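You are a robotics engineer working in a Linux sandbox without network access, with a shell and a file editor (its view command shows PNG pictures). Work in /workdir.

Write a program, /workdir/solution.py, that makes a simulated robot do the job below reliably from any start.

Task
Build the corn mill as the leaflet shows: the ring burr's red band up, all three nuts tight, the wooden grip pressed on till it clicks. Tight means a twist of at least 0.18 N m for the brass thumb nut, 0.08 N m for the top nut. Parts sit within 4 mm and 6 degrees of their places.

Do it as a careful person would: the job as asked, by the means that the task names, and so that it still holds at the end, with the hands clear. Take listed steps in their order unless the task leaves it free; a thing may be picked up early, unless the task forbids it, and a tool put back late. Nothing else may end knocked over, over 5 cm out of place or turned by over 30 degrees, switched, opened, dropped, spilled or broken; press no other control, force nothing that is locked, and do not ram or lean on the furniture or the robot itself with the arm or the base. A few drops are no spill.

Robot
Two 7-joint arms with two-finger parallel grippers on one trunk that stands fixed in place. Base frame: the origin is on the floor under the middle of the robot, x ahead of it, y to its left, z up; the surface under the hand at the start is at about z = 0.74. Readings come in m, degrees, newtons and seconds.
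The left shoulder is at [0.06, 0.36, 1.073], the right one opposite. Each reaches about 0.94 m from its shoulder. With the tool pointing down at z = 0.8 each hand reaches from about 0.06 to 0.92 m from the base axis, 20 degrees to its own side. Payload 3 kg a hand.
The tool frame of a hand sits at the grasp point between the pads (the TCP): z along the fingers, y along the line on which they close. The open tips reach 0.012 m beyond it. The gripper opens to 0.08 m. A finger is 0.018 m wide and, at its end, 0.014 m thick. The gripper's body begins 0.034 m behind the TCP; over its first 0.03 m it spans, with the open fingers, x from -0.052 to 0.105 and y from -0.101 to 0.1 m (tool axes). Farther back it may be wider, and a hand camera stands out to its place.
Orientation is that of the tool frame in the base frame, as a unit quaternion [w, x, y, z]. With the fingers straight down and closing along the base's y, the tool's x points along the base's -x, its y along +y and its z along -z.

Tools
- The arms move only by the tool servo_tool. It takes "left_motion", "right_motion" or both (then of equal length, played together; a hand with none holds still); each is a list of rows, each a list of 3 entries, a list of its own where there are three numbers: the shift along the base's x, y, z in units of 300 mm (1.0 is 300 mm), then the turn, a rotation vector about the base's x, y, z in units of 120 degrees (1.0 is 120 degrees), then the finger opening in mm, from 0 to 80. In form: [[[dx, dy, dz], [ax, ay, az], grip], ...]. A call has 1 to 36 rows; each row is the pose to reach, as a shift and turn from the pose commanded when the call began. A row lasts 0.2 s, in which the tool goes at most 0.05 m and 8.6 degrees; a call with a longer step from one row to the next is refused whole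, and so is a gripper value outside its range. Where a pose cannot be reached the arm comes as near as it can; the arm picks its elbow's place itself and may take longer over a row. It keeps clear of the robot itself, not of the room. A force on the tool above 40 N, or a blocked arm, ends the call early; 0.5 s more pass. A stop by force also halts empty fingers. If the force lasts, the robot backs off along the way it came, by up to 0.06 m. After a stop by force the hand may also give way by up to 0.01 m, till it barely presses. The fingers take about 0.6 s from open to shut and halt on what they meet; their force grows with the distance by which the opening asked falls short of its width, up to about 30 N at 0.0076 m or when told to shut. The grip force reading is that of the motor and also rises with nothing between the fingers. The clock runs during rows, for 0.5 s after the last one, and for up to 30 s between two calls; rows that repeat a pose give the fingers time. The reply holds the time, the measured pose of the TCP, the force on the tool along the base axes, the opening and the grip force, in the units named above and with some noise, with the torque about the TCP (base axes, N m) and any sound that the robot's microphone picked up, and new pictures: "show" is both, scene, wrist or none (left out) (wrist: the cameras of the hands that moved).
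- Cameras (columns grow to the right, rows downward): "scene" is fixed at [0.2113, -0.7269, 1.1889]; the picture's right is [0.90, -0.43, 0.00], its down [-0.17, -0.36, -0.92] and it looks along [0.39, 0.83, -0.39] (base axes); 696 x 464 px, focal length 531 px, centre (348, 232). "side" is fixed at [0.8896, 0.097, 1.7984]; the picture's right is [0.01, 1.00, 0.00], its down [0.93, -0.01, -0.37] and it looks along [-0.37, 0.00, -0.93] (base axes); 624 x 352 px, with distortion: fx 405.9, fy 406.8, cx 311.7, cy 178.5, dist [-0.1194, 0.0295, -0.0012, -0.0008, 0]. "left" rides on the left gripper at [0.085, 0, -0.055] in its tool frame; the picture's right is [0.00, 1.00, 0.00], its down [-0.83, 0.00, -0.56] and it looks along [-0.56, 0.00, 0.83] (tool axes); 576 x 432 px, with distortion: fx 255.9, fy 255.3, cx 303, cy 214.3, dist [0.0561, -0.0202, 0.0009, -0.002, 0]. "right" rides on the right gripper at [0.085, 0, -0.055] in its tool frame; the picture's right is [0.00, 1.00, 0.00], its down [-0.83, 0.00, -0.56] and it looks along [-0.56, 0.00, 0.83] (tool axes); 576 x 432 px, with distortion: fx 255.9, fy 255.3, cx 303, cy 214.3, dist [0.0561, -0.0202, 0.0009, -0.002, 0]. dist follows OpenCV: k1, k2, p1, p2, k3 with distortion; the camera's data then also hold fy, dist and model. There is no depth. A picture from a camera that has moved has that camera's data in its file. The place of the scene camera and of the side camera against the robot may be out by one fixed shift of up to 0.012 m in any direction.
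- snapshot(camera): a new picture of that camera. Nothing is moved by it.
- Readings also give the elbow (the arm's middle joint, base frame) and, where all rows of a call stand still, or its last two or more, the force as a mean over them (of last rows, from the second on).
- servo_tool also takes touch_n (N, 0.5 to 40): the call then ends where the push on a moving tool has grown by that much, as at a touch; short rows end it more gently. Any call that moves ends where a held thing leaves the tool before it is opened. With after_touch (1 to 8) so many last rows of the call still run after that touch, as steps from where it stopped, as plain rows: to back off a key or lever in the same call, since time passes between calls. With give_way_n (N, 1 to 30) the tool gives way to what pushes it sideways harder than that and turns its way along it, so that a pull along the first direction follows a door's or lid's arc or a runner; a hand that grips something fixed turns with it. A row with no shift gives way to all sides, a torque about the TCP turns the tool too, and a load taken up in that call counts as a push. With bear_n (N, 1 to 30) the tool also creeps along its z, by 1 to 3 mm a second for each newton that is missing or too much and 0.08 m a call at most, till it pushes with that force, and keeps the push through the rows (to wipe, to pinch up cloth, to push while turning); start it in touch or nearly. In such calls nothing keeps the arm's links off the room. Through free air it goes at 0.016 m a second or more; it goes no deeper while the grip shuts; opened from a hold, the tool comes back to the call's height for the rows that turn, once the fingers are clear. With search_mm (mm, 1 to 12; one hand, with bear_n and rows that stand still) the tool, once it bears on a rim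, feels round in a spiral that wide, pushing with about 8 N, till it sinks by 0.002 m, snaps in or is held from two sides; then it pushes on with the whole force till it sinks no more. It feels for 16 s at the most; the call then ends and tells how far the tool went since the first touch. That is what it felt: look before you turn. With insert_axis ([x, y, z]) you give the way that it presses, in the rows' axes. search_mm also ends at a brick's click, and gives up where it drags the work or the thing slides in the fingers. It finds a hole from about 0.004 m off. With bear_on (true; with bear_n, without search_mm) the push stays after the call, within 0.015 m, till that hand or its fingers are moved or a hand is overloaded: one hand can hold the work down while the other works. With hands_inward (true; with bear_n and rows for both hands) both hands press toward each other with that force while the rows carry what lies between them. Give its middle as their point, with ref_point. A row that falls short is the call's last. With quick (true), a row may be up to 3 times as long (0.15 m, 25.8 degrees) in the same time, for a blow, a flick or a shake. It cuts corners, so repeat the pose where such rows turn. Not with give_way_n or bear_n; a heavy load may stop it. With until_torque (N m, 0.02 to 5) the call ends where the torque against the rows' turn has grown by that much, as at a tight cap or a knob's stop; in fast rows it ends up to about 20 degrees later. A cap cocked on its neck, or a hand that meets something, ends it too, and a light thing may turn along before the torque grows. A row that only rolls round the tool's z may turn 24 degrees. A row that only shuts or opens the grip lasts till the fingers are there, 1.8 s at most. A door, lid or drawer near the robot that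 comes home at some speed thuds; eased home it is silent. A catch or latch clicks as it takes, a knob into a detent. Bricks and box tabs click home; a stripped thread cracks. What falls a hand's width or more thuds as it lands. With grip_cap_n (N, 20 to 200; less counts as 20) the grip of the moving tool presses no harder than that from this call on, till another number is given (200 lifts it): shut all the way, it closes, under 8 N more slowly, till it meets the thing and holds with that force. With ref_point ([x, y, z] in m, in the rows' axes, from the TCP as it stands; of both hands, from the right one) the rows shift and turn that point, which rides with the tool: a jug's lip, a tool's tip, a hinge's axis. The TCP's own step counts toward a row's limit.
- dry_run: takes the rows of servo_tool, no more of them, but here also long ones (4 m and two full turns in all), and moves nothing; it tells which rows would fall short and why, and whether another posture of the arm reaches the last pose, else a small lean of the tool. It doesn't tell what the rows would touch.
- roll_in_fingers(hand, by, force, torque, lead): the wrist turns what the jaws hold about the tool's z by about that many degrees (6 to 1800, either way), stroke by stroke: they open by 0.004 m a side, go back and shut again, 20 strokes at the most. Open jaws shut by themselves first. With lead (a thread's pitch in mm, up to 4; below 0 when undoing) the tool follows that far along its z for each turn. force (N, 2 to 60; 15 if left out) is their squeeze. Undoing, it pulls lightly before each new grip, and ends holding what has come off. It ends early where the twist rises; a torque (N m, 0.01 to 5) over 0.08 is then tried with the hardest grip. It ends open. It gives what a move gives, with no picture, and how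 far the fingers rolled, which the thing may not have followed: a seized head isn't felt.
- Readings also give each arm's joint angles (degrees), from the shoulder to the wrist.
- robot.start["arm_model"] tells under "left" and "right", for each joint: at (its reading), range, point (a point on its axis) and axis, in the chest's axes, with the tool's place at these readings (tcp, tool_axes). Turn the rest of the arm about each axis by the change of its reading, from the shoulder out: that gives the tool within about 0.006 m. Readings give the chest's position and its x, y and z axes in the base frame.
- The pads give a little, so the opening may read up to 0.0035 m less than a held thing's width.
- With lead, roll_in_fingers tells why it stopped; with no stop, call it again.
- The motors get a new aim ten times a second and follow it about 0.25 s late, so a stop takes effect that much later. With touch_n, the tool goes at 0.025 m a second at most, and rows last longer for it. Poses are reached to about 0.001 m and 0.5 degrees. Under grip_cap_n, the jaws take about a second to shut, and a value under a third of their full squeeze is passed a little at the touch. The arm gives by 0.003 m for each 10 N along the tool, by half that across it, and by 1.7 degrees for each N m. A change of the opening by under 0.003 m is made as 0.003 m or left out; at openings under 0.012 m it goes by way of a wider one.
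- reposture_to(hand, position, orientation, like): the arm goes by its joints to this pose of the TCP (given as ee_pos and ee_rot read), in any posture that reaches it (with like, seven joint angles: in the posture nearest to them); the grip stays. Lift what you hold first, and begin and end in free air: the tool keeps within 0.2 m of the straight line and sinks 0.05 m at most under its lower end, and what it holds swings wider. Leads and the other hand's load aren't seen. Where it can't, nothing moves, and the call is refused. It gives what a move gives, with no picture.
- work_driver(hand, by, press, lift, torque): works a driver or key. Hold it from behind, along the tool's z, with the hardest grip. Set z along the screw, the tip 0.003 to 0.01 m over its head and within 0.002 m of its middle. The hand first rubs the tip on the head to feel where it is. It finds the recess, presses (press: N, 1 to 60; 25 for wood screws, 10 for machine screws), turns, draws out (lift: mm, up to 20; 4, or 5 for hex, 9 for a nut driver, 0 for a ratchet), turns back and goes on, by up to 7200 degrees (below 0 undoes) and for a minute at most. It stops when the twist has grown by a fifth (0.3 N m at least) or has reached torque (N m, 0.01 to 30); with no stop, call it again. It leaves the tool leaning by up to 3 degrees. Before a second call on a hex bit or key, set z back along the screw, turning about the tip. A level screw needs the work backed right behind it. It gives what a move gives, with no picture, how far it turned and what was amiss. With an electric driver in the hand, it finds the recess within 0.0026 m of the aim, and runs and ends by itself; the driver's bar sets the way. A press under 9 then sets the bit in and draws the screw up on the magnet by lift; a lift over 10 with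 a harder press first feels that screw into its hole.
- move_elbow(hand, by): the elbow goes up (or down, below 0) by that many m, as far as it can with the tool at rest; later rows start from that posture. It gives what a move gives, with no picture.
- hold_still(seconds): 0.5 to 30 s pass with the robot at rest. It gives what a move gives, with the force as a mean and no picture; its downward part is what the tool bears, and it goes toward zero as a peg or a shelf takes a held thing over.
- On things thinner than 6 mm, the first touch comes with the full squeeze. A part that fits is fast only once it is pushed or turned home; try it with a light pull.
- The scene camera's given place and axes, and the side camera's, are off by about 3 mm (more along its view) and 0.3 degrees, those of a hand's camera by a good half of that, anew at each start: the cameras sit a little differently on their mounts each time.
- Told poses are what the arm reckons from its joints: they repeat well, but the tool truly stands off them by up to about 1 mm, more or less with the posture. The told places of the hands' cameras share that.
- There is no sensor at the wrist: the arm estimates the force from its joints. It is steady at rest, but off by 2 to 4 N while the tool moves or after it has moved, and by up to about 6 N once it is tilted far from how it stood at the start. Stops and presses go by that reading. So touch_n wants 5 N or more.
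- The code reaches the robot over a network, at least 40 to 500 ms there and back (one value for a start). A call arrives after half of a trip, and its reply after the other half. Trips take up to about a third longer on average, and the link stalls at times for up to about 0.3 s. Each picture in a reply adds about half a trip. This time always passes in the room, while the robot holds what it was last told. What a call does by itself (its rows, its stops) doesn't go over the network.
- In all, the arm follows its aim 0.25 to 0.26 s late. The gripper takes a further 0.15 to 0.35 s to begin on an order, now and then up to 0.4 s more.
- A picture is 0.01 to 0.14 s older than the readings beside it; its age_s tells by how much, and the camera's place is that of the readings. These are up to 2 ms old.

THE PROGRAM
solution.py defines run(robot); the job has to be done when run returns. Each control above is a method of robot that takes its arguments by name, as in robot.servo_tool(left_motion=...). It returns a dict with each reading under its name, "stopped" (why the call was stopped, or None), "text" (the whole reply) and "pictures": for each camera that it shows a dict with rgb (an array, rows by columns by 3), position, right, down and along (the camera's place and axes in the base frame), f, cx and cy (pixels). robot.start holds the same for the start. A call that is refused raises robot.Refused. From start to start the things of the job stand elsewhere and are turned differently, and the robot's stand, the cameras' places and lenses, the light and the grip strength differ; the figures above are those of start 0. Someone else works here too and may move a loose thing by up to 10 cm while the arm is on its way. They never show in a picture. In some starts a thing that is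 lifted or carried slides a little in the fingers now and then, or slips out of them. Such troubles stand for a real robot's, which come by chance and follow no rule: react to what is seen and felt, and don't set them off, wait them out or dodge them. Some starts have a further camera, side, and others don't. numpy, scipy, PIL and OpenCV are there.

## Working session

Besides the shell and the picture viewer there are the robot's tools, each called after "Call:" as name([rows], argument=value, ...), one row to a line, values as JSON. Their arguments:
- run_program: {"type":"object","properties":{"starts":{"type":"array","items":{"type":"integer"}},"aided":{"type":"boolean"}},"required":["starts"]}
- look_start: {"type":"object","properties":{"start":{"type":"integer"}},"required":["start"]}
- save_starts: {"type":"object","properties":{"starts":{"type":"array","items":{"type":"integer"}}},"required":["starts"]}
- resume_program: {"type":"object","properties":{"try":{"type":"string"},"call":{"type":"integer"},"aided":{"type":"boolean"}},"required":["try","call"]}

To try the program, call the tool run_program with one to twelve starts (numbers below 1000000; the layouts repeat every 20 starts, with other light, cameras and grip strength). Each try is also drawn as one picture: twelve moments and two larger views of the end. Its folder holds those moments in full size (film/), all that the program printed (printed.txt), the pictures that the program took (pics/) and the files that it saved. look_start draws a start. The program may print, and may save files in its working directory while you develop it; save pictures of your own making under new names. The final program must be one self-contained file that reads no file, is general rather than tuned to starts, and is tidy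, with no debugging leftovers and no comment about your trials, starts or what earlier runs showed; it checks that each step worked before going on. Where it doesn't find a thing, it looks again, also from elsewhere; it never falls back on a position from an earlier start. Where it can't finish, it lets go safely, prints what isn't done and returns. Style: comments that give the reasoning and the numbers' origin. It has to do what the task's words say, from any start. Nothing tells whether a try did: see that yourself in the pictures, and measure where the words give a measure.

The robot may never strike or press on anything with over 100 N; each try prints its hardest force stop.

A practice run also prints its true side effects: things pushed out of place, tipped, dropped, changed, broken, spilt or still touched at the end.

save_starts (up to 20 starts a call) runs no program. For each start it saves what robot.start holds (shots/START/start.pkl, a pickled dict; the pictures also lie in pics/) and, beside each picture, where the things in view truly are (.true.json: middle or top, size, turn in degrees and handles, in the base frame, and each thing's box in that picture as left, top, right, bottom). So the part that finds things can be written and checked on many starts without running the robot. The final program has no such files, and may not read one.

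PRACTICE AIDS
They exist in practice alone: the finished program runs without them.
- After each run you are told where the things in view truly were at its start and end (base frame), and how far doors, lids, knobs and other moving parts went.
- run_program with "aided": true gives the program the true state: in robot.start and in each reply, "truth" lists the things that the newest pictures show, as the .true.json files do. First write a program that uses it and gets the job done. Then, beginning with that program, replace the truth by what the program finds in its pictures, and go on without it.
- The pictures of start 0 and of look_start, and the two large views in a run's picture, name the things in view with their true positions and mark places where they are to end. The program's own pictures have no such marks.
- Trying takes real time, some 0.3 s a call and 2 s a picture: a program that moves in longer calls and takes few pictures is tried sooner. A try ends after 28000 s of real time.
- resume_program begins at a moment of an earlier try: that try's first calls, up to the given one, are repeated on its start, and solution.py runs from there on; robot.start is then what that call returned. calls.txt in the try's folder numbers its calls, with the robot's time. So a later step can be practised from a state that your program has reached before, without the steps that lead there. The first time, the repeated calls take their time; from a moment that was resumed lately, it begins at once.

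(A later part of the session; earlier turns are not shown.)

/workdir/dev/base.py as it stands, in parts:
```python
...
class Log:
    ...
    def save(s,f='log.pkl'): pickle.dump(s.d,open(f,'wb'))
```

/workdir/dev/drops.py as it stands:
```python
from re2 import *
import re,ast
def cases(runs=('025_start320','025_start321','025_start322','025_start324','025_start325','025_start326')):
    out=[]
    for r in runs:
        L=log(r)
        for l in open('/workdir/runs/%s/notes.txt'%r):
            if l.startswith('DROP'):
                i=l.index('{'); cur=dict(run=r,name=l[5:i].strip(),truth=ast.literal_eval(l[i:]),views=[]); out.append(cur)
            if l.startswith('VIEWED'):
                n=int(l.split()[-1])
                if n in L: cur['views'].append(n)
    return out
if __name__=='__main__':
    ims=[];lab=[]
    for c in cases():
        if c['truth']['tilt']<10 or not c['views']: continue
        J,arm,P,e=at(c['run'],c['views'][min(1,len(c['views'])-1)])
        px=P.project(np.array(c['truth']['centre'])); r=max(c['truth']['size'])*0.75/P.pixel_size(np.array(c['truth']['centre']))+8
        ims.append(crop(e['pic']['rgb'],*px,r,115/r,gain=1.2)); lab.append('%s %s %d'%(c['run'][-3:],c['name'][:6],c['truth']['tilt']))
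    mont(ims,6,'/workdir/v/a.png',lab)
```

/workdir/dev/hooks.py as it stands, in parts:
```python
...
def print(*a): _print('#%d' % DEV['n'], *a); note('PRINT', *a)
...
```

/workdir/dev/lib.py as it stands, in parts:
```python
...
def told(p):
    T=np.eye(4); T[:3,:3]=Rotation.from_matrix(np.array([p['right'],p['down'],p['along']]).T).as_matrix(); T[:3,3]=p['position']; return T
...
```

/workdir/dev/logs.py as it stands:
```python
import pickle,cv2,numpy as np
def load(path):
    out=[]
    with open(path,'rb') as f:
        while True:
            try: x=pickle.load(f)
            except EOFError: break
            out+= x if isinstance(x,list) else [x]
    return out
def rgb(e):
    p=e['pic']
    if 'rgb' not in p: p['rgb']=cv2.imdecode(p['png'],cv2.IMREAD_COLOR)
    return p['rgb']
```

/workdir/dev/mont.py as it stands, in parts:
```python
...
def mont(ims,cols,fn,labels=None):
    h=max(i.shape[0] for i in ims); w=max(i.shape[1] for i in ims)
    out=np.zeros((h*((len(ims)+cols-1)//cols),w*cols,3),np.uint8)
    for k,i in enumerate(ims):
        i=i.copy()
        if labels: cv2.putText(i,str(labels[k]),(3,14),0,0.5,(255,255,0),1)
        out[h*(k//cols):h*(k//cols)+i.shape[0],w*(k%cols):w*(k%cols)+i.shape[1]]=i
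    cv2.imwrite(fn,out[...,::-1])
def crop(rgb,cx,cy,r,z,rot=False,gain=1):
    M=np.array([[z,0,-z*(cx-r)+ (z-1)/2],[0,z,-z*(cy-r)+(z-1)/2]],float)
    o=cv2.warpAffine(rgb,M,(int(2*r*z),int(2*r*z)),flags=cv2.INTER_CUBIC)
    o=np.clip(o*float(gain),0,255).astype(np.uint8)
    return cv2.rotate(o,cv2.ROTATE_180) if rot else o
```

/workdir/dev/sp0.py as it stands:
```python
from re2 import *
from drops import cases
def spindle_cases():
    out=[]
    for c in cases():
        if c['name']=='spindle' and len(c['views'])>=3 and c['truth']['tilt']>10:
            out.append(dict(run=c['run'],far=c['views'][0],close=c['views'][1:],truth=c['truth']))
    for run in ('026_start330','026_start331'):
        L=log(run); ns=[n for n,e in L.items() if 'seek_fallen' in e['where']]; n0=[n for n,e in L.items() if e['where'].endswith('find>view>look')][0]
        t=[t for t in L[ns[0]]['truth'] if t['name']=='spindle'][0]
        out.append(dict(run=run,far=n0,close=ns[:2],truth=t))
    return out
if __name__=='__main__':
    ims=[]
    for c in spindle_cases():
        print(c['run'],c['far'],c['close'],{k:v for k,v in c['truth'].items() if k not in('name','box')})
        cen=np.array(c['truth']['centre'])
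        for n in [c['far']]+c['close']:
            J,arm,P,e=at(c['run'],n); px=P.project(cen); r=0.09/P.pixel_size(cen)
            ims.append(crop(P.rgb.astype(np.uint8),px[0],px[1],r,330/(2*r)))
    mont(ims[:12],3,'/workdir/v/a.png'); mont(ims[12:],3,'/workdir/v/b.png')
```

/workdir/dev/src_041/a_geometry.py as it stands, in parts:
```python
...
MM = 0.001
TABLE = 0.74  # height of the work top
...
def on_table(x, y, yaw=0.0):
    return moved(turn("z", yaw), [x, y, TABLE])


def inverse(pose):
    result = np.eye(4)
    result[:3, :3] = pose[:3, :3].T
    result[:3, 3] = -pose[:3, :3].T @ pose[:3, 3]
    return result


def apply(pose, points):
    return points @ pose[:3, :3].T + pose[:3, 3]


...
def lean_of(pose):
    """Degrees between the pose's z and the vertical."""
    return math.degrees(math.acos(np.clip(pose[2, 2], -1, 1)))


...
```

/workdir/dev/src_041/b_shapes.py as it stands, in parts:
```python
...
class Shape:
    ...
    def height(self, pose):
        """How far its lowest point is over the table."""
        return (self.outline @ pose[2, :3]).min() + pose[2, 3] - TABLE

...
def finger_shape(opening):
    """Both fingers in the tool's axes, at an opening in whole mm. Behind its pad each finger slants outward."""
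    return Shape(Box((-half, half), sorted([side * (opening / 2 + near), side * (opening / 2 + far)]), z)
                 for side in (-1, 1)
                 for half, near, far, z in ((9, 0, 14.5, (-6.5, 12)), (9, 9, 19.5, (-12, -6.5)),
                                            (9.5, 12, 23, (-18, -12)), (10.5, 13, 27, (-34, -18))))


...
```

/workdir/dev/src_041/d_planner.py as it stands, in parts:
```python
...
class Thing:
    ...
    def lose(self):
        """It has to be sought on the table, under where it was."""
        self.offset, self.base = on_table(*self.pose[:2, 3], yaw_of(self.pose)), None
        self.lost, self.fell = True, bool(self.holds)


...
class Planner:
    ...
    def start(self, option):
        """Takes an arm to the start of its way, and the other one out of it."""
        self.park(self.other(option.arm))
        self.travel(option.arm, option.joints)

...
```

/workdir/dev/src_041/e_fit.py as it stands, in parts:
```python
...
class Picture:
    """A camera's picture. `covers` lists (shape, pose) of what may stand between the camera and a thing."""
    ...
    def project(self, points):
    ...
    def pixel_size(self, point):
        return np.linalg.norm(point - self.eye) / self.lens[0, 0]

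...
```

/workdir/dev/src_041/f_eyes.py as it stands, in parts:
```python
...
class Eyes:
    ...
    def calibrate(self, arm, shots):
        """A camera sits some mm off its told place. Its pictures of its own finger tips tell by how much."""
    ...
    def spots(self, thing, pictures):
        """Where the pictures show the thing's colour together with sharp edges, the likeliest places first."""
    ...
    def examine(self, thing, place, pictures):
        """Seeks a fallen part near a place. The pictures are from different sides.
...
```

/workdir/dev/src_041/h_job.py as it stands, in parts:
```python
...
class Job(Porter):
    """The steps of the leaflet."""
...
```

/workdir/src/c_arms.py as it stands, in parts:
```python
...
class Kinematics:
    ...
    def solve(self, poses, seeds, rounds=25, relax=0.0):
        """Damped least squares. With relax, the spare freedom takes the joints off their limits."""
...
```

View /workdir/v/a399.png

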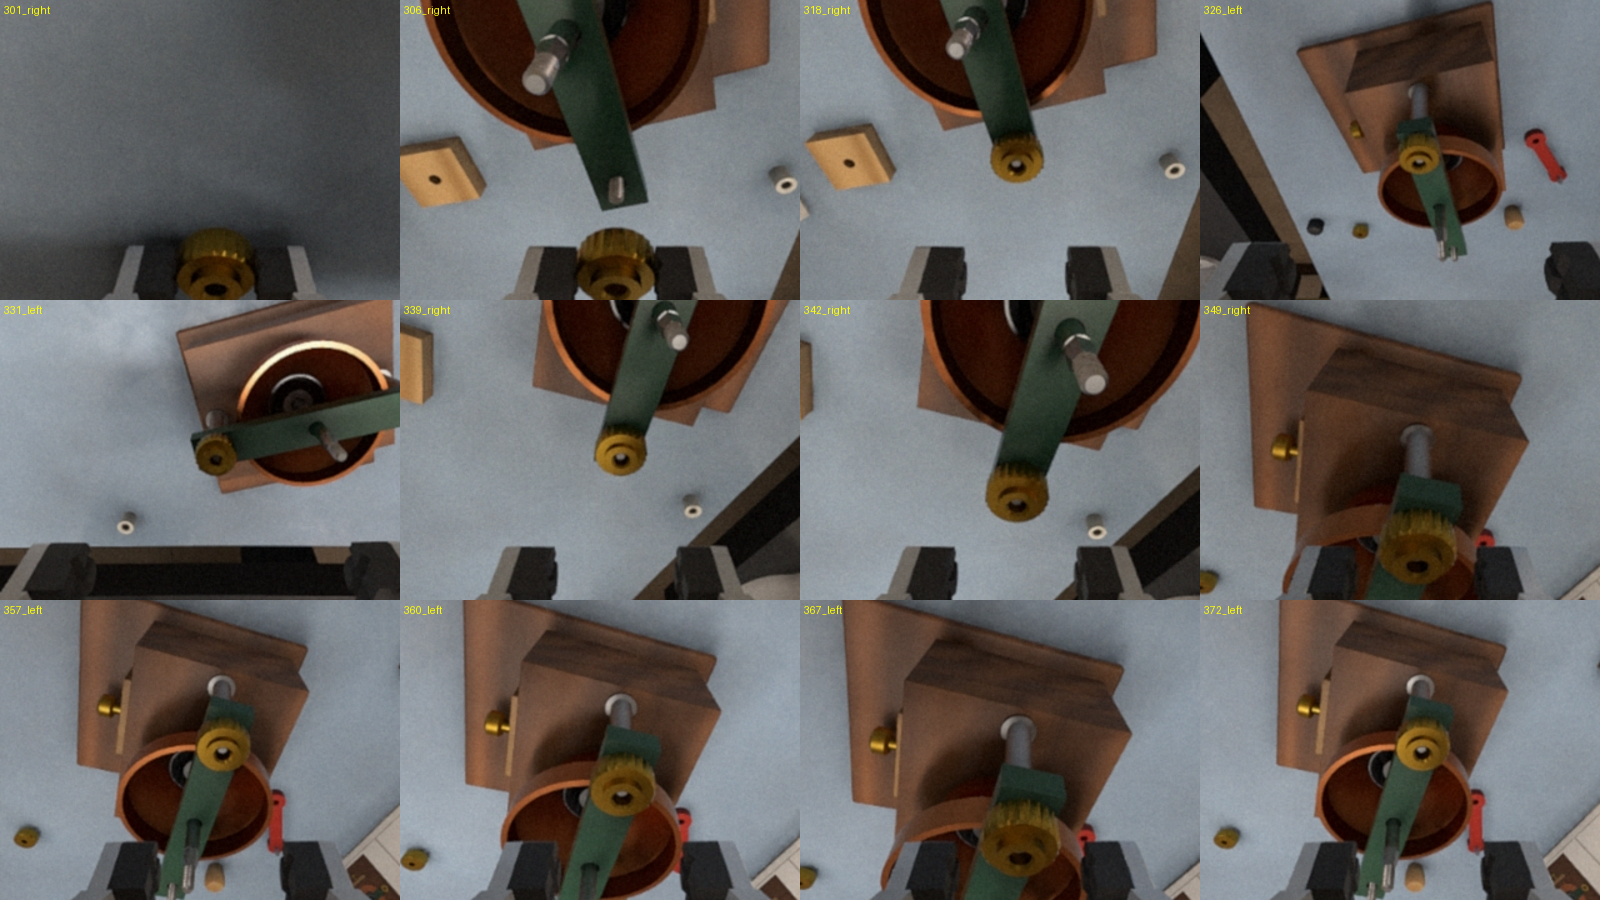

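View /workdir/v/a396.png

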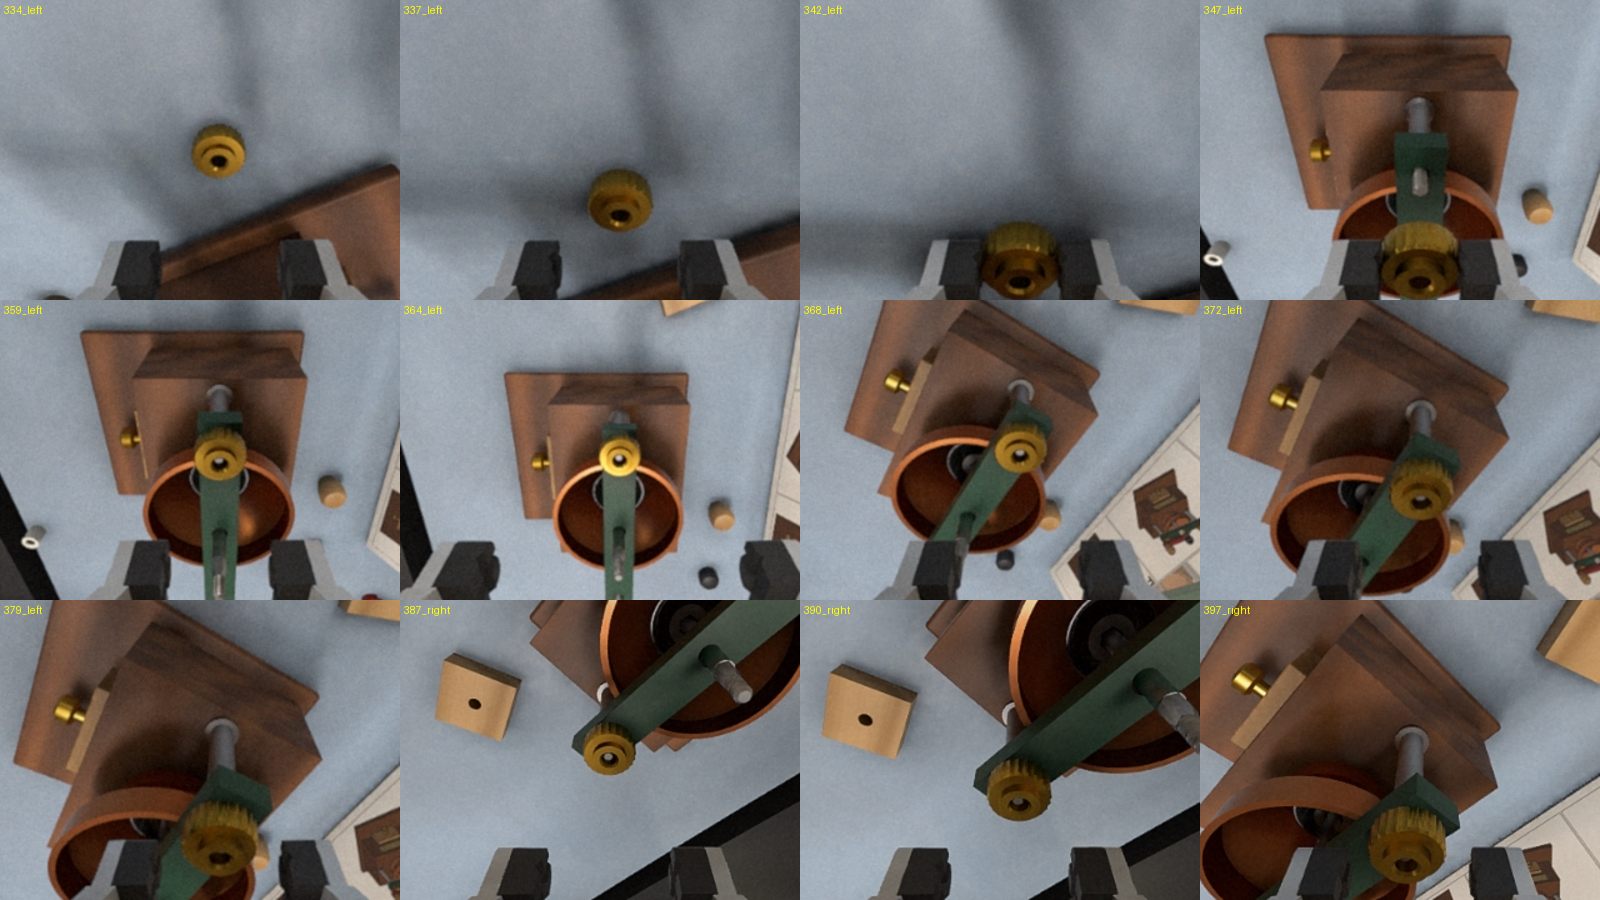

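```bash
cd /workdir; cat dev/t24.py; cat dev/re2.py; for r in 394 400 396 399; do ls runs/041_start$r/pics/*.png | sed 's/.*\///;s/.png//' | tr '\n' ' ' | cut -c1-1500; echo; echo; done; cat runs/041_start396/pics/334_left.json
```

```text
from sp0 import *
C=[(c['run'],c['far'],c['close'],'spindle',c['truth']) for c in spindle_cases()]
for run,far,close in (('030_start351',79,(87,92,100)),('030_start352',87,(93,98,103)),('032_start352',87,(95,103,111))):
    C.append((run,far,close,'spindle',[t for t in log(run)[far]['truth'] if t['name']=='spindle'][0]))
C+=[(c['run'],c['views'][0],c['views'][1:],c['name'],c['truth']) for c in cases() if len(c['views'])>=3 and c['name'] not in('spindle','crank','drawer','bridge') and c['truth']['tilt']>10]
for run,far,close,name,t in C[int(sys.argv[1])::2]:
    J,arm,P0,e=at(run,far); pics=[at(run,n)[2] for n in close]+[P0]; cen=np.array(t['centre'])
    part=min((x for x in J.things if x.name==name),key=lambda x:np.linalg.norm(x.pose[:3,3]-cen))
    if name=='spindle': part.tint=(0.03,-0.04)
    w=part.waists; part.waists=[1]; part.lose(); part.fell=True; sp=J.eyes.spots(part,[P0]); d=[round(np.linalg.norm((s-cen)[:2])/MM) for s in sp]
    M=[]; m0=J.eyes.merit
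    def merit(t,p,f): v=m0(t,p,f); M.append((v,f)); return v
    J.eyes.merit=merit
    J.eyes.examine(part,sp[int(np.argmin(d[:4]))],pics); v,f=M[-1]
    print(run,name,len(w),t['tilt'],d[:4],'LOST' if part.lost else 'ok','merit %.2f'%v,'err',((apply(f.pose,part.shape.middle)-cen)/MM).round(),'lean %.0f'%lean_of(f.pose),flush=True)
import os
os.environ['OMP_NUM_THREADS']=os.environ['OPENBLAS_NUM_THREADS']='1'
from lib import *
import io,time
TRUE_NAME = {'drawer': 'meal drawer', 'hopper': 'copper hopper', 'thumb nut': 'brass thumb nut', 'grip': 'wooden grip', 'leaflet': 'mill leaflet'}
def thaw(data):
    class Loader(pickle.Unpickler):
        def persistent_load(self,key): return None if key in('robot','none') else SOL.__dict__[key[6:]]
    return Loader(io.BytesIO(data)).load()
_L={}
def log(run):
    if run not in _L: _L[run]={e['n']:e for e in load('/workdir/runs/%s/log.pkl'%run) if e['n']}
    return _L[run]
def at(run,n):
    L=log(run); e=L[max(k for k in L if k<=n)]; J=thaw(e['job']); arm=next(a for a in J.arms if a.side==e['hand']); rgb(e)
    return J,arm,J.eyes.develop(arm,e['pic'],arm.pose),e
def truth(e,thing,pose=None):
    pose=thing.pose if pose is None else pose
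    ts=[t for t in e['truth'] or [] if t['name']==TRUE_NAME.get(thing.name,thing.name)]
    return min(ts,key=lambda t:np.linalg.norm(np.array(t['centre'])-pose[:3,3])) if ts else None
def err(e,thing,pose=None):
    pose=thing.pose if pose is None else pose; t=truth(e,thing,pose)
    if t is None: return np.full(3,np.nan)
    mid=np.array([0,0,thing.shape.middle[2]]); return (apply(pose,mid)-apply(true_pose(t),mid))/MM
def show(J,P,things,full=True,z=1):
    return overlay(P,[(t.shape,t.pose,J.eyes.covers(t,t.pose)) for t in things],z=z if full else 430,box=(288,216,288) if full else None)[72*z:-72*z] if full else overlay(P,[(t.shape,t.pose,J.eyes.covers(t,t.pose)) for t in things],z=430)
000_left 000_right 000_scene 000_side 007_left 009_right 016_left 019_right 026_left 029_left 035_left 044_left 048_left 066_right 075_right 081_right 085_right 094_right 103_right 109_right 112_right 118_right 123_right 127_right 136_right 143_left 147_left 152_left 158_left 167_left 173_left 176_left 182_left 187_left 196_left 204_right 207_right 216_right 221_right 224_right 229_right 235_right 238_right 248_right 254_right 257_right 262_right 268_right 275_right 279_right 283_right 290_right 296_right 302_right 307_right 315_right 318_right 323_right 330_right 336_right 343_left 351_right 357_left 360_left 365_left 369_left 379_left 383_left 386_left 393_left 399_left 405_left 411_left 414_left 419_left 424_left 431_left 437_left 440_left 445_left 450_left 460_left 465_left 469_left 474_left 479_left 486_left 490_left 493_left 497_left 500_left 521_left 524_left 545_left 548_left 556_left 559_left 567_left 570_left 578_left 582_left 590_left 593_left 616_left 619_left 622_left 648_left 651_left 672_left 675_left 680_left 684_left 688_left 691_left 697_left 700_left 706_left 709_left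 715_left 718_left 724_left 727_left 732_left 738_left 745_left 749_left 752_left 763_left 


000_left 000_right 000_scene 000_side 007_left 009_right 016_left 018_right 026_left 030_left 036_left 046_left 052_left 062_right 071_left 080_left 084_left 090_left 1001_right 1005_right 1008_right 1020_right 102_left 110_right 119_left 124_left 129_left 132_left 138_left 143_left 147_left 156_left 163_left 169_left 172_left 181_left 188_left 194_left 197_left 202_left 208_left 211_left 220_left 225_left 229_left 234_left 239_left 248_left 253_left 257_left 262_left 267_left 276_left 283_right 286_right 292_right 297_right 300_right 352_right 358_right 365_left 368_left 373_left 384_right 389_right 397_left 402_left 407_left 410_left 415_left 419_left 422_left 432_left 439_left 442_left 447_left 458_right 466_left 475_right 481_right 485_right 488_right 493_right 504_left 512_right 517_right 526_left 530_left 533_left 538_left 543_left 551_left 555_left 558_left 565_left 571_left 577_left 582_left 588_left 591_left 596_left 601_left 608_left 612_left 615_left 622_left 627_left 633_left 642_right 645_right 650_right 655_right 662_right 667_right 670_right 675_right 681_right 691_right 696_right 699_right 704_right 709_right 718_right 722_right 725_right 729_right 732_right 753_right 756_right 759_right 780_right 783_right 792_right 795_right 798_right 807_right 810_right 813_right 822_right 825_right 828_right 837_right 840_right 866_right 869_right 894_right 897_right 900_right 924_right 928_right 933_right 936_right 940_right 943_right 949_right 952_right 958_right 961_rig


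000_left 000_right 000_scene 000_side 007_left 009_right 016_left 019_right 027_right 031_right 037_right 045_right 051_right 059_right 063_right 069_right 075_right 079_right 089_right 097_right 104_right 108_right 117_right 125_right 132_left 136_left 141_left 147_left 150_left 160_left 166_left 172_left 175_left 181_left 186_left 195_left 201_left 204_left 209_left 215_left 231_left 238_right 241_right 246_right 251_right 255_right 280_right 286_right 290_right 295_right 302_right 310_left 315_left 325_right 334_left 337_left 342_left 347_left 359_left 364_left 368_left 372_left 379_left 387_right 390_right 397_right 405_left 408_left 415_left 421_left 427_left 433_left 439_left 445_left 450_left 460_right 463_right 470_right 475_right 481_right 486_right 492_right 497_right 503_right 


000_left 000_right 000_scene 000_side 007_left 009_right 016_left 018_right 026_right 029_right 035_right 042_right 048_right 055_right 058_right 064_right 072_right 076_right 086_right 094_right 103_left 106_left 115_left 123_left 129_left 132_left 138_left 143_left 147_left 156_left 162_left 165_left 171_left 176_left 185_left 191_left 194_left 199_left 205_left 214_left 219_left 223_left 228_left 233_left 236_left 249_left 256_right 259_right 264_right 272_right 277_right 283_right 288_right 293_right 296_right 301_right 306_right 318_right 326_left 331_left 339_right 342_right 349_right 357_left 360_left 367_left 372_left 375_left 382_left 390_right 393_right 400_right 406_right 412_right 417_right 422_right 427_right 433_right 


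{"position": [0.3579, -0.1903, 0.8717], "right": [-0.8637, 0.5039, 0.0019], "down": [0.4186, 0.7154, 0.5595], "along": [0.2806, 0.4841, -0.8288], "f": 255.9, "cx": 303.0, "cy": 214.3, "fy": 255.3, "dist": [0.0561, -0.0202, 0.0009, -0.002, 0], "model": "radial", "age_s": 0.036}
```

```bash
cd /workdir; python - <<'E'
from PIL import Image, ImageDraw
import glob
ims=[]
for r in (394,400):
    fs=sorted(glob.glob(f'runs/041_start{r}/pics/*.png'), key=lambda f:int(f.split('/')[-1].split('_')[0]))
    for f in fs[-3:]:
        im=Image.open(f).convert('RGB').crop((88,40,488,340)); ImageDraw.Draw(im).text((4,4),f[5:],fill=(255,255,0)); ims.append(im)
S=Image.new('RGB',(1200,600))
for i,im in enumerate(ims): S.paste(im,(i%3*400,i//3*300))
S.save('v/b.png')
E
```

```text
(no output)
```

View /workdir/v/b.png

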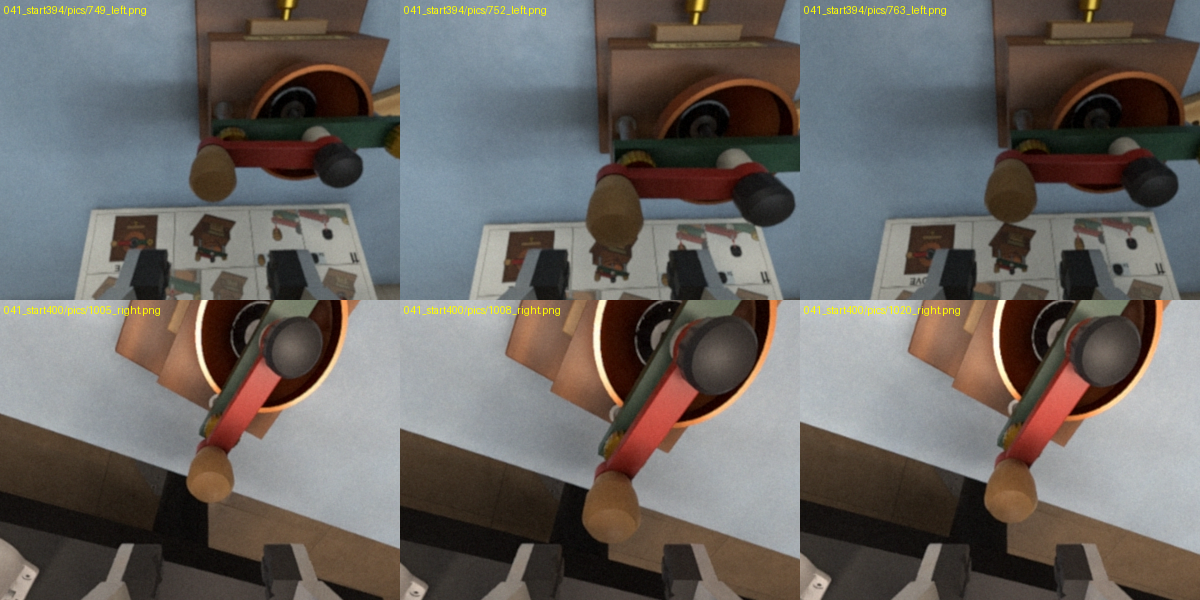

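Call:
save_starts(starts=[394,396,397,399,400])

```text
shots/394: start.pkl, pics/000_scene.true.json, pics/000_right.true.json, pics/000_left.true.json, pics/000_side.true.json
shots/396: start.pkl, pics/000_scene.true.json, pics/000_right.true.json, pics/000_left.true.json, pics/000_side.true.json
shots/397: start.pkl, pics/000_scene.true.json, pics/000_right.true.json, pics/000_left.true.json, pics/000_side.true.json
shots/399: start.pkl, pics/000_scene.true.json, pics/000_right.true.json, pics/000_left.true.json, pics/000_side.true.json
shots/400: start.pkl, pics/000_scene.true.json, pics/000_right.true.json, pics/000_left.true.json, pics/000_side.true.json
```

```bash
cd /workdir; cat dev/lib.py | head -70; cat dev/sp0.py; cat dev/exp_slip.py; python - <<'E'
from PIL import Image, ImageDraw
def sheet(items,out,crop=None,cols=6,W=270):
    ims=[]
    for run,n in items:
        im=Image.open(f'runs/041_start{run}/pics/{n}.png').convert('RGB')
        if crop: im=im.crop(crop)
        im=im.resize((W,int(W*im.height/im.width)))
        ImageDraw.Draw(im).text((4,4),f'{run} {n}',fill=(255,255,0)); ims.append(im)
    w,h=ims[0].size; rows=-(-len(ims)//cols)
    S=Image.new('RGB',(w*cols,h*rows))
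    for i,im in enumerate(ims): S.paste(im,(i%cols*w,i//cols*h))
    S.save(out)
sheet([(394,n) for n in '315_right 318_right 323_right 330_right 336_right 343_left 351_right 357_left 360_left 365_left 369_left 379_left'.split()]+
      [(400,n) for n in '439_left 442_left 447_left 458_right 466_left 475_right 481_right 485_right 488_right 493_right 504_left 512_right 517_right 526_left 530_left 533_left 538_left 543_left'.split()],'v/b.png',(178,110,418,330))
E
```

```text
import sys,glob,types,pickle,os
sys.path.insert(0,'/workdir/dev')
_m=types.ModuleType('sol'); sys.modules['sol']=_m
for _f in sorted(glob.glob('/workdir/src/*.py')):
    exec(compile(open(_f).read(),_f,'exec'),_m.__dict__)
globals().update({k:v for k,v in _m.__dict__.items() if not k.startswith('__')})
SOL=_m
from logs import load,rgb
from mont import mont,crop
np.set_printoptions(suppress=True,precision=2,linewidth=200)
SHAPES = {'mill body': BODY, 'meal drawer': DRAWER, 'spindle': SPINDLE, 'cone burr': CONE, 'ring burr': RING, 'copper hopper': HOPPER, 'bridge': BRIDGE,
          'brass thumb nut': THUMB_NUT, 'spacer': SPACER, 'crank': CRANK, 'top nut': TOP_NUT, 'wooden grip': GRIP, 'peg block': PEG_BLOCK, 'mill leaflet': LEAFLET}
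OFFSET = {'mill body': shift(0, 22.5), 'meal drawer': shift(0, -33), 'crank': shift(-38), 'mill leaflet': shift(0, -96.5)}
def true_pose(t):
    return moved(turn('z', t['yaw']), [*t['centre'][:2], t['foot_top_z'][0]]) @ OFFSET.get(t['name'], np.eye(4))
STARTS=[101,103,111,124,135,147,157,169,178,199]
NOMINAL=np.eye(4); NOMINAL[:3,:3]=np.array([[0,1,0],[-0.827,0,-0.5623],[-0.5623,0,0.827]]).T; NOMINAL[:3,:3]=Rotation.from_matrix(NOMINAL[:3,:3]).as_matrix(); NOMINAL[:3,3]=[0.085,0,-0.055]
def told(p):
    T=np.eye(4); T[:3,:3]=Rotation.from_matrix(np.array([p['right'],p['down'],p['along']]).T).as_matrix(); T[:3,3]=p['position']; return T
def pic(e,mount=None,held=True):
    rgb(e); p=e['pic']
    if e['hand'] not in('left','right'): return Picture(p,told(p))
    cov=[(finger_shape(round(e['w'])),e['pose'])]
    if held and e['held']: cov.append((SHAPES[e['held']],e['pose']@e['in_hand']))
    return Picture(p,e['pose']@(NOMINAL if mount is None else mount),cov)
def overlay(P,items,z=3,box=None,gain=1.0):
    """items: (shape,pose,covers)"""
    os_=[(Outline(P,s,T,c,4),T) for s,T,c in items]
    if box is None:
        px=np.vstack([o.draw(T)[0] for o,T in os_ if len(o)]); c=(px.min(0)+px.max(0))/2; r=(px.max(0)-px.min(0)).max()/2+6
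    else: c,r=np.array(box[:2]),box[2]
    if z>40: z=z/(2*r)
    im=crop(np.clip(P.rgb*gain,0,255).astype(np.uint8),c[0],c[1],r,z)
    for o,T in os_:
        if not len(o): continue
        px,n=o.draw(T); off,cl=o.find(T,2)
        for p,a,b in zip(px,off,cl):
            q=((p-(c-r))*z+(z-1)/2)
            cv2.circle(im,tuple(np.rint(q*16).astype(int)),18,(0,255,0) if b>0.4 and abs(a)<0.7 else (255,0,255),-1,cv2.LINE_AA,4)
    return im
from re2 import *
from drops import cases
def spindle_cases():
    out=[]
    for c in cases():
        if c['name']=='spindle' and len(c['views'])>=3 and c['truth']['tilt']>10:
            out.append(dict(run=c['run'],far=c['views'][0],close=c['views'][1:],truth=c['truth']))
    for run in ('026_start330','026_start331'):
        L=log(run); ns=[n for n,e in L.items() if 'seek_fallen' in e['where']]; n0=[n for n,e in L.items() if e['where'].endswith('find>view>look')][0]
        t=[t for t in L[ns[0]]['truth'] if t['name']=='spindle'][0]
        out.append(dict(run=run,far=n0,close=ns[:2],truth=t))
    return out
if __name__=='__main__':
    ims=[]
    for c in spindle_cases():
        print(c['run'],c['far'],c['close'],{k:v for k,v in c['truth'].items() if k not in('name','box')})
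        cen=np.array(c['truth']['centre'])
        for n in [c['far']]+c['close']:
            J,arm,P,e=at(c['run'],n); px=P.project(cen); r=0.09/P.pixel_size(cen)
            ims.append(crop(P.rgb.astype(np.uint8),px[0],px[1],r,330/(2*r)))
    mont(ims[:12],3,'/workdir/v/a.png'); mont(ims[12:],3,'/workdir/v/b.png')

# forced slips, to practise the recovery
_spec = open('/workdir/dev/slips.txt').read().strip().split(';')
_travel = Planner.travel
def travel(self, arm, goal):
    job = DEV['job']
    if 'slips' not in DEV:
        DEV['rng'] = rng = np.random.default_rng(int(arm.robot.start['left_ee_pos'][0] * 1e4))
        names = _spec[0].split(','); DEV['slips'] = list(rng.choice(names, int(_spec[1]), replace=False)) if arm.robot.start['t'] < 1 else []
    if arm.held and stack_names().endswith('fetch>travel') and arm.held.name in DEV['slips']:
        part, rng = arm.held, DEV['rng']; DEV['slips'].remove(part.name)
        route = self.route(arm, goal)
        if route:
            path = np.vstack([np.linspace(a, b, 40) for a, b in pairwise([arm.joints, *route])])
            places = arm.kinematics.chain(path)[0][:, :3, 3]
            way = np.r_[0, np.cumsum(np.linalg.norm(np.diff(places, axis=0), axis=1))]
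            off = np.linalg.norm((places - job.mill.pose[:3, 3])[:, :2], axis=1) > 0.16
            limit = min(0.35, way[off].max() if off.any() else 0)
            k = int(np.searchsorted(way, max(0, rng.uniform(-0.3, 1) * limit)))
            for hop in route[:k // 40]: self.hop(arm, hop)
            if k > 1: self.hop(arm, path[k])
            ahead = unit(places[min(k + 4, len(path) - 1)] - places[k]) if k > 1 else UP
            speed = rng.uniform(0.015, 0.03); wide = arm.opening + (6 if part is not job.spindle else 12)
            arm.held = None
            arm.call('servo_tool', **{arm.side + '_motion': [[list(ahead * speed * (i + 1) / 0.3), [0, 0, 0], wide] for i in range(3)]})
            arm.held = part
            arm.robot.robot.hold_still(seconds=2); DEV['n'] += 1
            ts = []
            for cam in ('scene', arm.side):
                ts += [t for t in arm.robot.robot.snapshot(camera=cam).get('truth', []) if t['name'] == TRUE_NAME.get(part.name, part.name)]; DEV['n'] += 1
            print('FORCED %s from %.0f mm, now %s' % (part.name, part.shape.height(part.pose) / MM, sorted({(t['tilt'], round(t['centre'][2] * 1000 - 740)) for t in ts})))
            arm.set_grip(0)
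    _travel(self, arm, goal)
Planner.travel = travel

_recover = Porter.recover
def recover(self):
    # a state to resume from
    if any(t.lost for t in self.things): pickle.dump(dict(job=freeze(self), step=DEV['step']), open('state_%d.pkl' % DEV['n'], 'wb')); note('STATE', DEV['n'])
    _recover(self)
Porter.recover = recover
```

View /workdir/v/b.png

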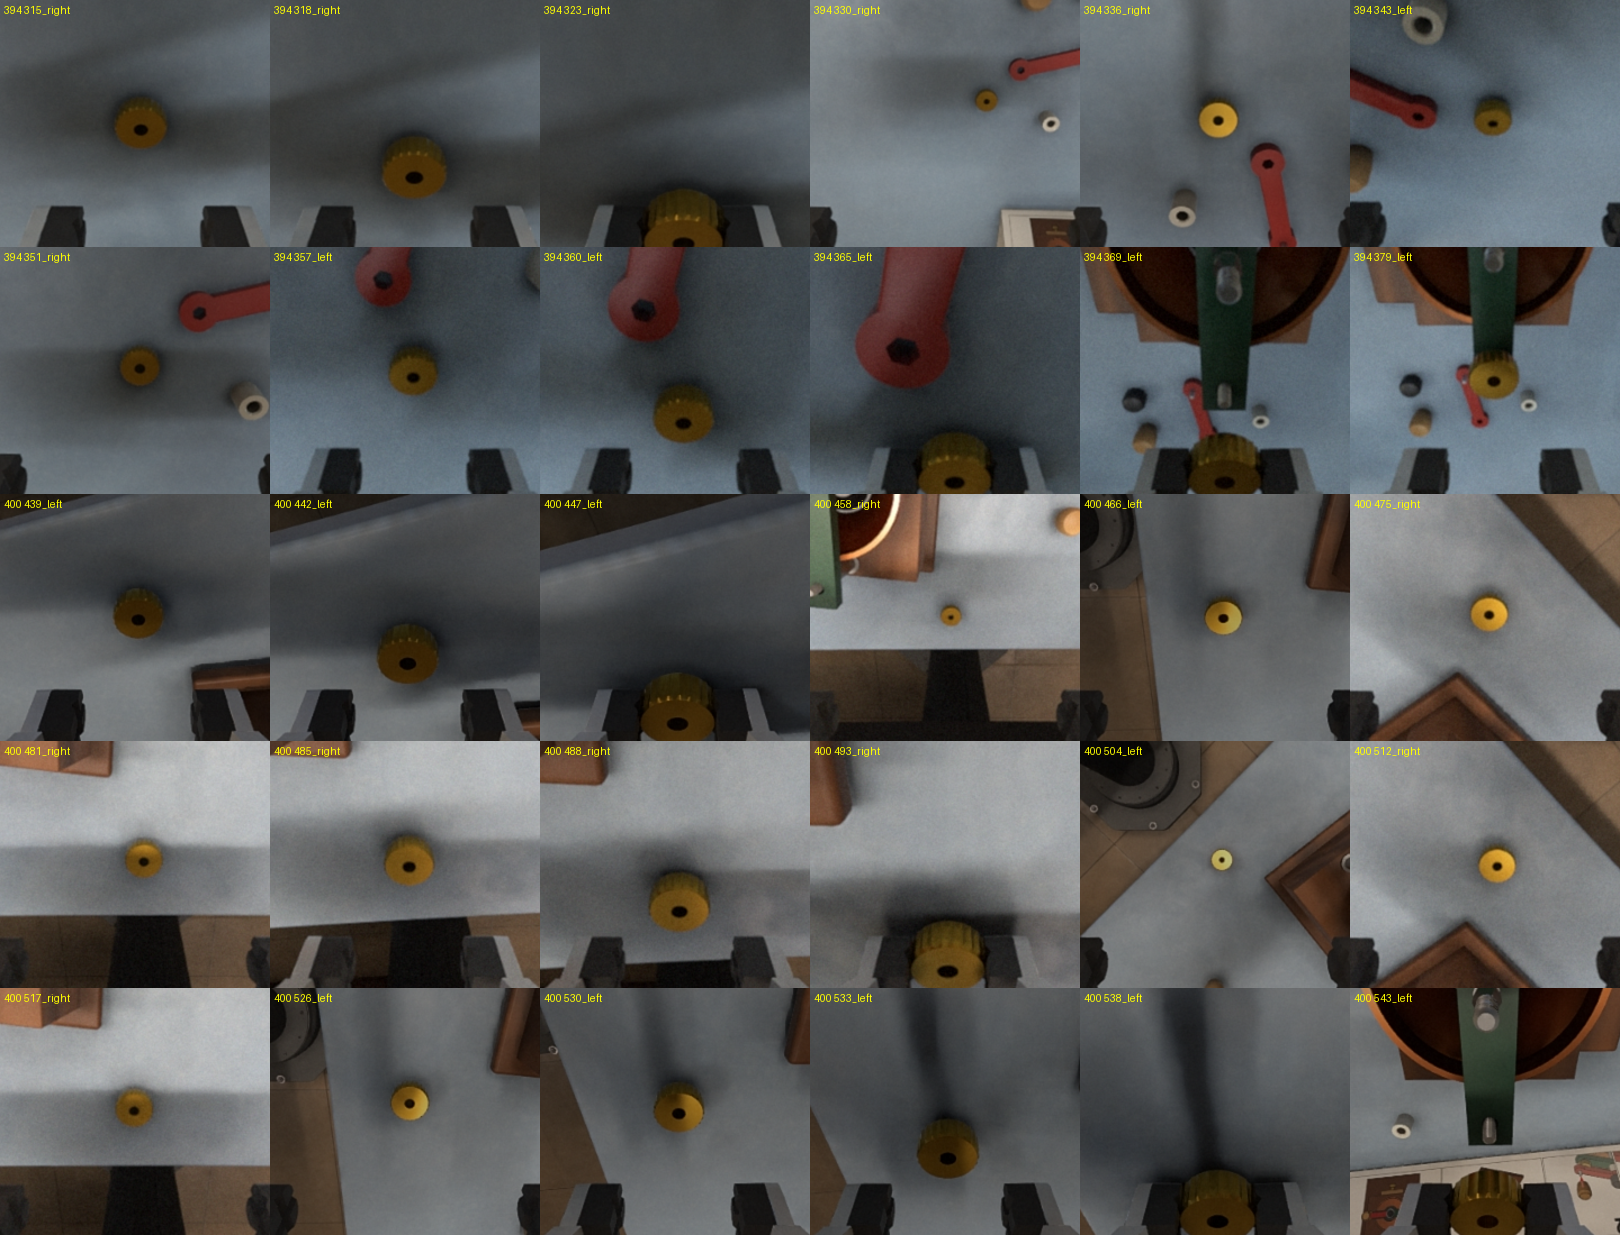

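```bash
cd /workdir/dev; cat > un.py <<'E'
"""Rebuilds the pictures of an unaided run."""
from re2 import *
import json
from PIL import Image
class Fake:
    class Refused(Exception): pass
    def __init__(s,start): s.start=start
def shot(run,name):
    p=json.load(open(f'/workdir/runs/{run}/pics/{name}.json')); p['rgb']=np.array(Image.open(f'/workdir/runs/{run}/pics/{name}.png').convert('RGB')); return p
def names(run):
    return sorted((f.split('/')[-1][:-4] for f in glob.glob(f'/workdir/runs/{run}/pics/*.png')),key=lambda n:int(n.split('_')[0]))
class Run:
    def __init__(s,run):
        s.run=run; start=pickle.load(open('/workdir/shots/%s/start.pkl'%run.split('start')[1],'rb'))
        s.J=J=Job(Fake(start)); s.told=dict(J.eyes.mounts); s.names=names(run)
        for arm in J.arms:
            J.eyes.calibrate(arm,[shot(run,n) for n in s.names if n.endswith(arm.side)][:3])
        J.eyes.table=np.array([[0.15,-0.6],[1.0,0.6]])
    def pic(s,n,opening=80):
        name=next(x for x in s.names if int(x.split('_')[0])==n); p=shot(s.run,name); arm=next(a for a in s.J.arms if name.endswith(a.side))
        pose=told(p)@inverse(s.told[arm])
        return Picture(p,pose@s.J.eyes.mounts[arm],[(finger_shape(opening),pose)])
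NUTS=[('041_start396',302,(310,315,325),(334,337,342),180),('041_start399',272,(277,283,288),(293,296,301),180),
      ('041_start394',330,(336,343,351),(357,360,365),0),('041_start400',458,(466,475,481),(485,488,493),0),('041_start400',504,(512,517,526),(530,533,538),0)]
def centre(P):
    """where the close views' axes cross"""
    A=sum(np.eye(3)-np.outer(p.pose[:3,2],p.pose[:3,2]) for p in P); b=sum((np.eye(3)-np.outer(p.pose[:3,2],p.pose[:3,2]))@p.eye for p in P)
    return np.linalg.solve(A,b)
E
cat > t40.py <<'E'
from un import *
ims=[]
for run,far,close,near,lean in NUTS:
    R=Run(run); J=R.J; P=[R.pic(n) for n in close]; part=J.thumb_nuts[0]; c=centre(P); c[2]=TABLE+0.0074
    part.pose=on_table(*c[:2]); part.lose()
    sp=J.eyes.spots(part,P[:1]); spot=min(sp,key=lambda s:np.linalg.norm(s-c))
    M=[]; m0=J.eyes.merit
    def merit(t,p,f): v=m0(t,p,f); M.append((v,f)); return v
    J.eyes.merit=merit
    J.eyes.examine(part,spot,P+[R.pic(far)])
    print(run,'true',lean,'->','LOST' if part.lost else 'lean %.0f'%lean_of(part.pose))
    for v,f in M[11:-1]: print('    merit %.2f sup %.2f pts %d lean %.0f h %.1f'%(v,f.support,f.points,lean_of(f.pose),part.shape.height(f.pose)/MM))
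    for p in P+[R.pic(n,39) for n in near[:2]]+[R.pic(near[2],25)]:
        px=p.project(apply(part.pose,part.shape.middle)); r=0.022/p.pixel_size(c)
        ims.append(crop(np.clip(p.rgb*1.3,0,255).astype(np.uint8),px[0],px[1],r,250/(2*r)))
mont(ims,6,'/workdir/v/a.png')
E
python t40.py
```

```text
041_start396 true 180 -> lean 0
    merit 0.67 sup 0.67 pts 219 lean 3 h -5.4
    merit 0.63 sup 0.63 pts 223 lean 8 h -5.4
    merit 0.67 sup 0.66 pts 220 lean 0 h -5.0
    merit 0.65 sup 0.65 pts 220 lean 7 h -5.5
    merit 0.41 sup 0.50 pts 220 lean 24 h -6.6
    merit 0.29 sup 0.32 pts 232 lean 90 h -4.3
    merit 0.57 sup 0.57 pts 338 lean 176 h -2.9
    merit 0.58 sup 0.58 pts 336 lean 175 h -3.0
    merit 0.57 sup 0.57 pts 334 lean 174 h -3.0
    merit 0.55 sup 0.55 pts 339 lean 176 h -1.4
    merit 0.58 sup 0.58 pts 335 lean 175 h -3.1
    merit 0.68 sup 0.67 pts 221 lean 1 h -5.2
    merit 0.52 sup 0.46 pts 226 lean 1 h -0.0
    merit 0.56 sup 0.56 pts 340 lean 177 h -1.4
    merit 0.52 sup 0.52 pts 342 lean 177 h -0.1
041_start399 true 180 -> lean 0
    merit 0.66 sup 0.65 pts 218 lean 2 h -5.1
    merit 0.67 sup 0.67 pts 217 lean 3 h -5.3
    merit 0.67 sup 0.68 pts 218 lean 7 h -5.6
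    merit 0.67 sup 0.67 pts 215 lean 8 h -5.6
    merit 0.50 sup 0.58 pts 217 lean 17 h -5.9
    merit 0.13 sup 0.32 pts 216 lean 83 h -9.8
    merit 0.62 sup 0.62 pts 333 lean 177 h -1.9
    merit 0.60 sup 0.60 pts 334 lean 177 h -1.9
    merit 0.62 sup 0.62 pts 335 lean 177 h -2.1
    merit 0.61 sup 0.61 pts 333 lean 177 h -1.9
    merit 0.62 sup 0.62 pts 331 lean 177 h -2.0
    merit 0.67 sup 0.68 pts 219 lean 7 h -5.5
    merit 0.44 sup 0.38 pts 222 lean 7 h -0.0
    merit 0.62 sup 0.62 pts 332 lean 177 h -2.0
    merit 0.54 sup 0.54 pts 329 lean 177 h -0.1
041_start394 true 0 -> lean 0
    merit 0.71 sup 0.65 pts 236 lean 3 h 0.4
    merit 0.61 sup 0.56 pts 235 lean 15 h -3.9
    merit 0.69 sup 0.63 pts 238 lean 2 h 0.5
    merit 0.66 sup 0.60 pts 236 lean 7 h -1.8
    merit 0.65 sup 0.59 pts 235 lean 10 h -2.5
    merit 0.39 sup 0.39 pts 210 lean 54 h -3.5
    merit 0.35 sup 0.35 pts 302 lean 131 h -1.9
    merit 0.34 sup 0.34 pts 346 lean 171 h 2.5
    merit 0.37 sup 0.37 pts 340 lean 172 h -0.4
    merit 0.38 sup 0.38 pts 343 lean 173 h 0.1
    merit 0.35 sup 0.35 pts 330 lean 163 h 0.9
    merit 0.71 sup 0.65 pts 234 lean 3 h 0.3
    merit 0.69 sup 0.63 pts 235 lean 3 h -0.0
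    merit 0.37 sup 0.37 pts 350 lean 175 h 3.4
    merit 0.35 sup 0.35 pts 345 lean 175 h 0.0
041_start400 true 0 -> lean 0
    merit 0.66 sup 0.60 pts 227 lean 1 h 2.6
    merit 0.55 sup 0.55 pts 222 lean 18 h -1.4
    merit 0.66 sup 0.60 pts 224 lean 3 h -1.2
    merit 0.65 sup 0.59 pts 226 lean 1 h 2.7
    merit 0.41 sup 0.41 pts 225 lean 43 h 0.4
    merit 0.41 sup 0.41 pts 224 lean 41 h 0.7
    merit 0.32 sup 0.32 pts 305 lean 137 h 1.0
    merit 0.36 sup 0.36 pts 321 lean 144 h 2.4
    merit 0.35 sup 0.35 pts 323 lean 145 h -0.2
    merit 0.40 sup 0.40 pts 339 lean 168 h 1.2
    merit 0.40 sup 0.40 pts 341 lean 169 h 1.6
    merit 0.67 sup 0.61 pts 226 lean 2 h -1.1
    merit 0.64 sup 0.58 pts 226 lean 2 h -0.0
    merit 0.38 sup 0.38 pts 340 lean 172 h 5.1
    merit 0.32 sup 0.32 pts 334 lean 172 h -0.0
041_start400 true 0 -> lean 0
    merit 0.65 sup 0.59 pts 233 lean 2 h 2.5
    merit 0.61 sup 0.55 pts 226 lean 6 h 1.9
    merit 0.65 sup 0.59 pts 230 lean 2 h 2.5
    merit 0.65 sup 0.59 pts 231 lean 0 h 2.6
    merit 0.62 sup 0.56 pts 230 lean 4 h 2.5
    merit 0.43 sup 0.43 pts 228 lean 43 h 1.3
    merit 0.32 sup 0.32 pts 303 lean 137 h -0.4
    merit 0.35 sup 0.35 pts 342 lean 165 h 4.6
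    merit 0.39 sup 0.39 pts 342 lean 173 h 2.5
    merit 0.39 sup 0.39 pts 341 lean 173 h 2.4
    merit 0.39 sup 0.39 pts 339 lean 170 h 1.9
    merit 0.66 sup 0.60 pts 235 lean 3 h 2.2
    merit 0.60 sup 0.54 pts 234 lean 3 h 0.0
    merit 0.39 sup 0.39 pts 339 lean 171 h 2.1
    merit 0.33 sup 0.33 pts 337 lean 171 h 0.0
```

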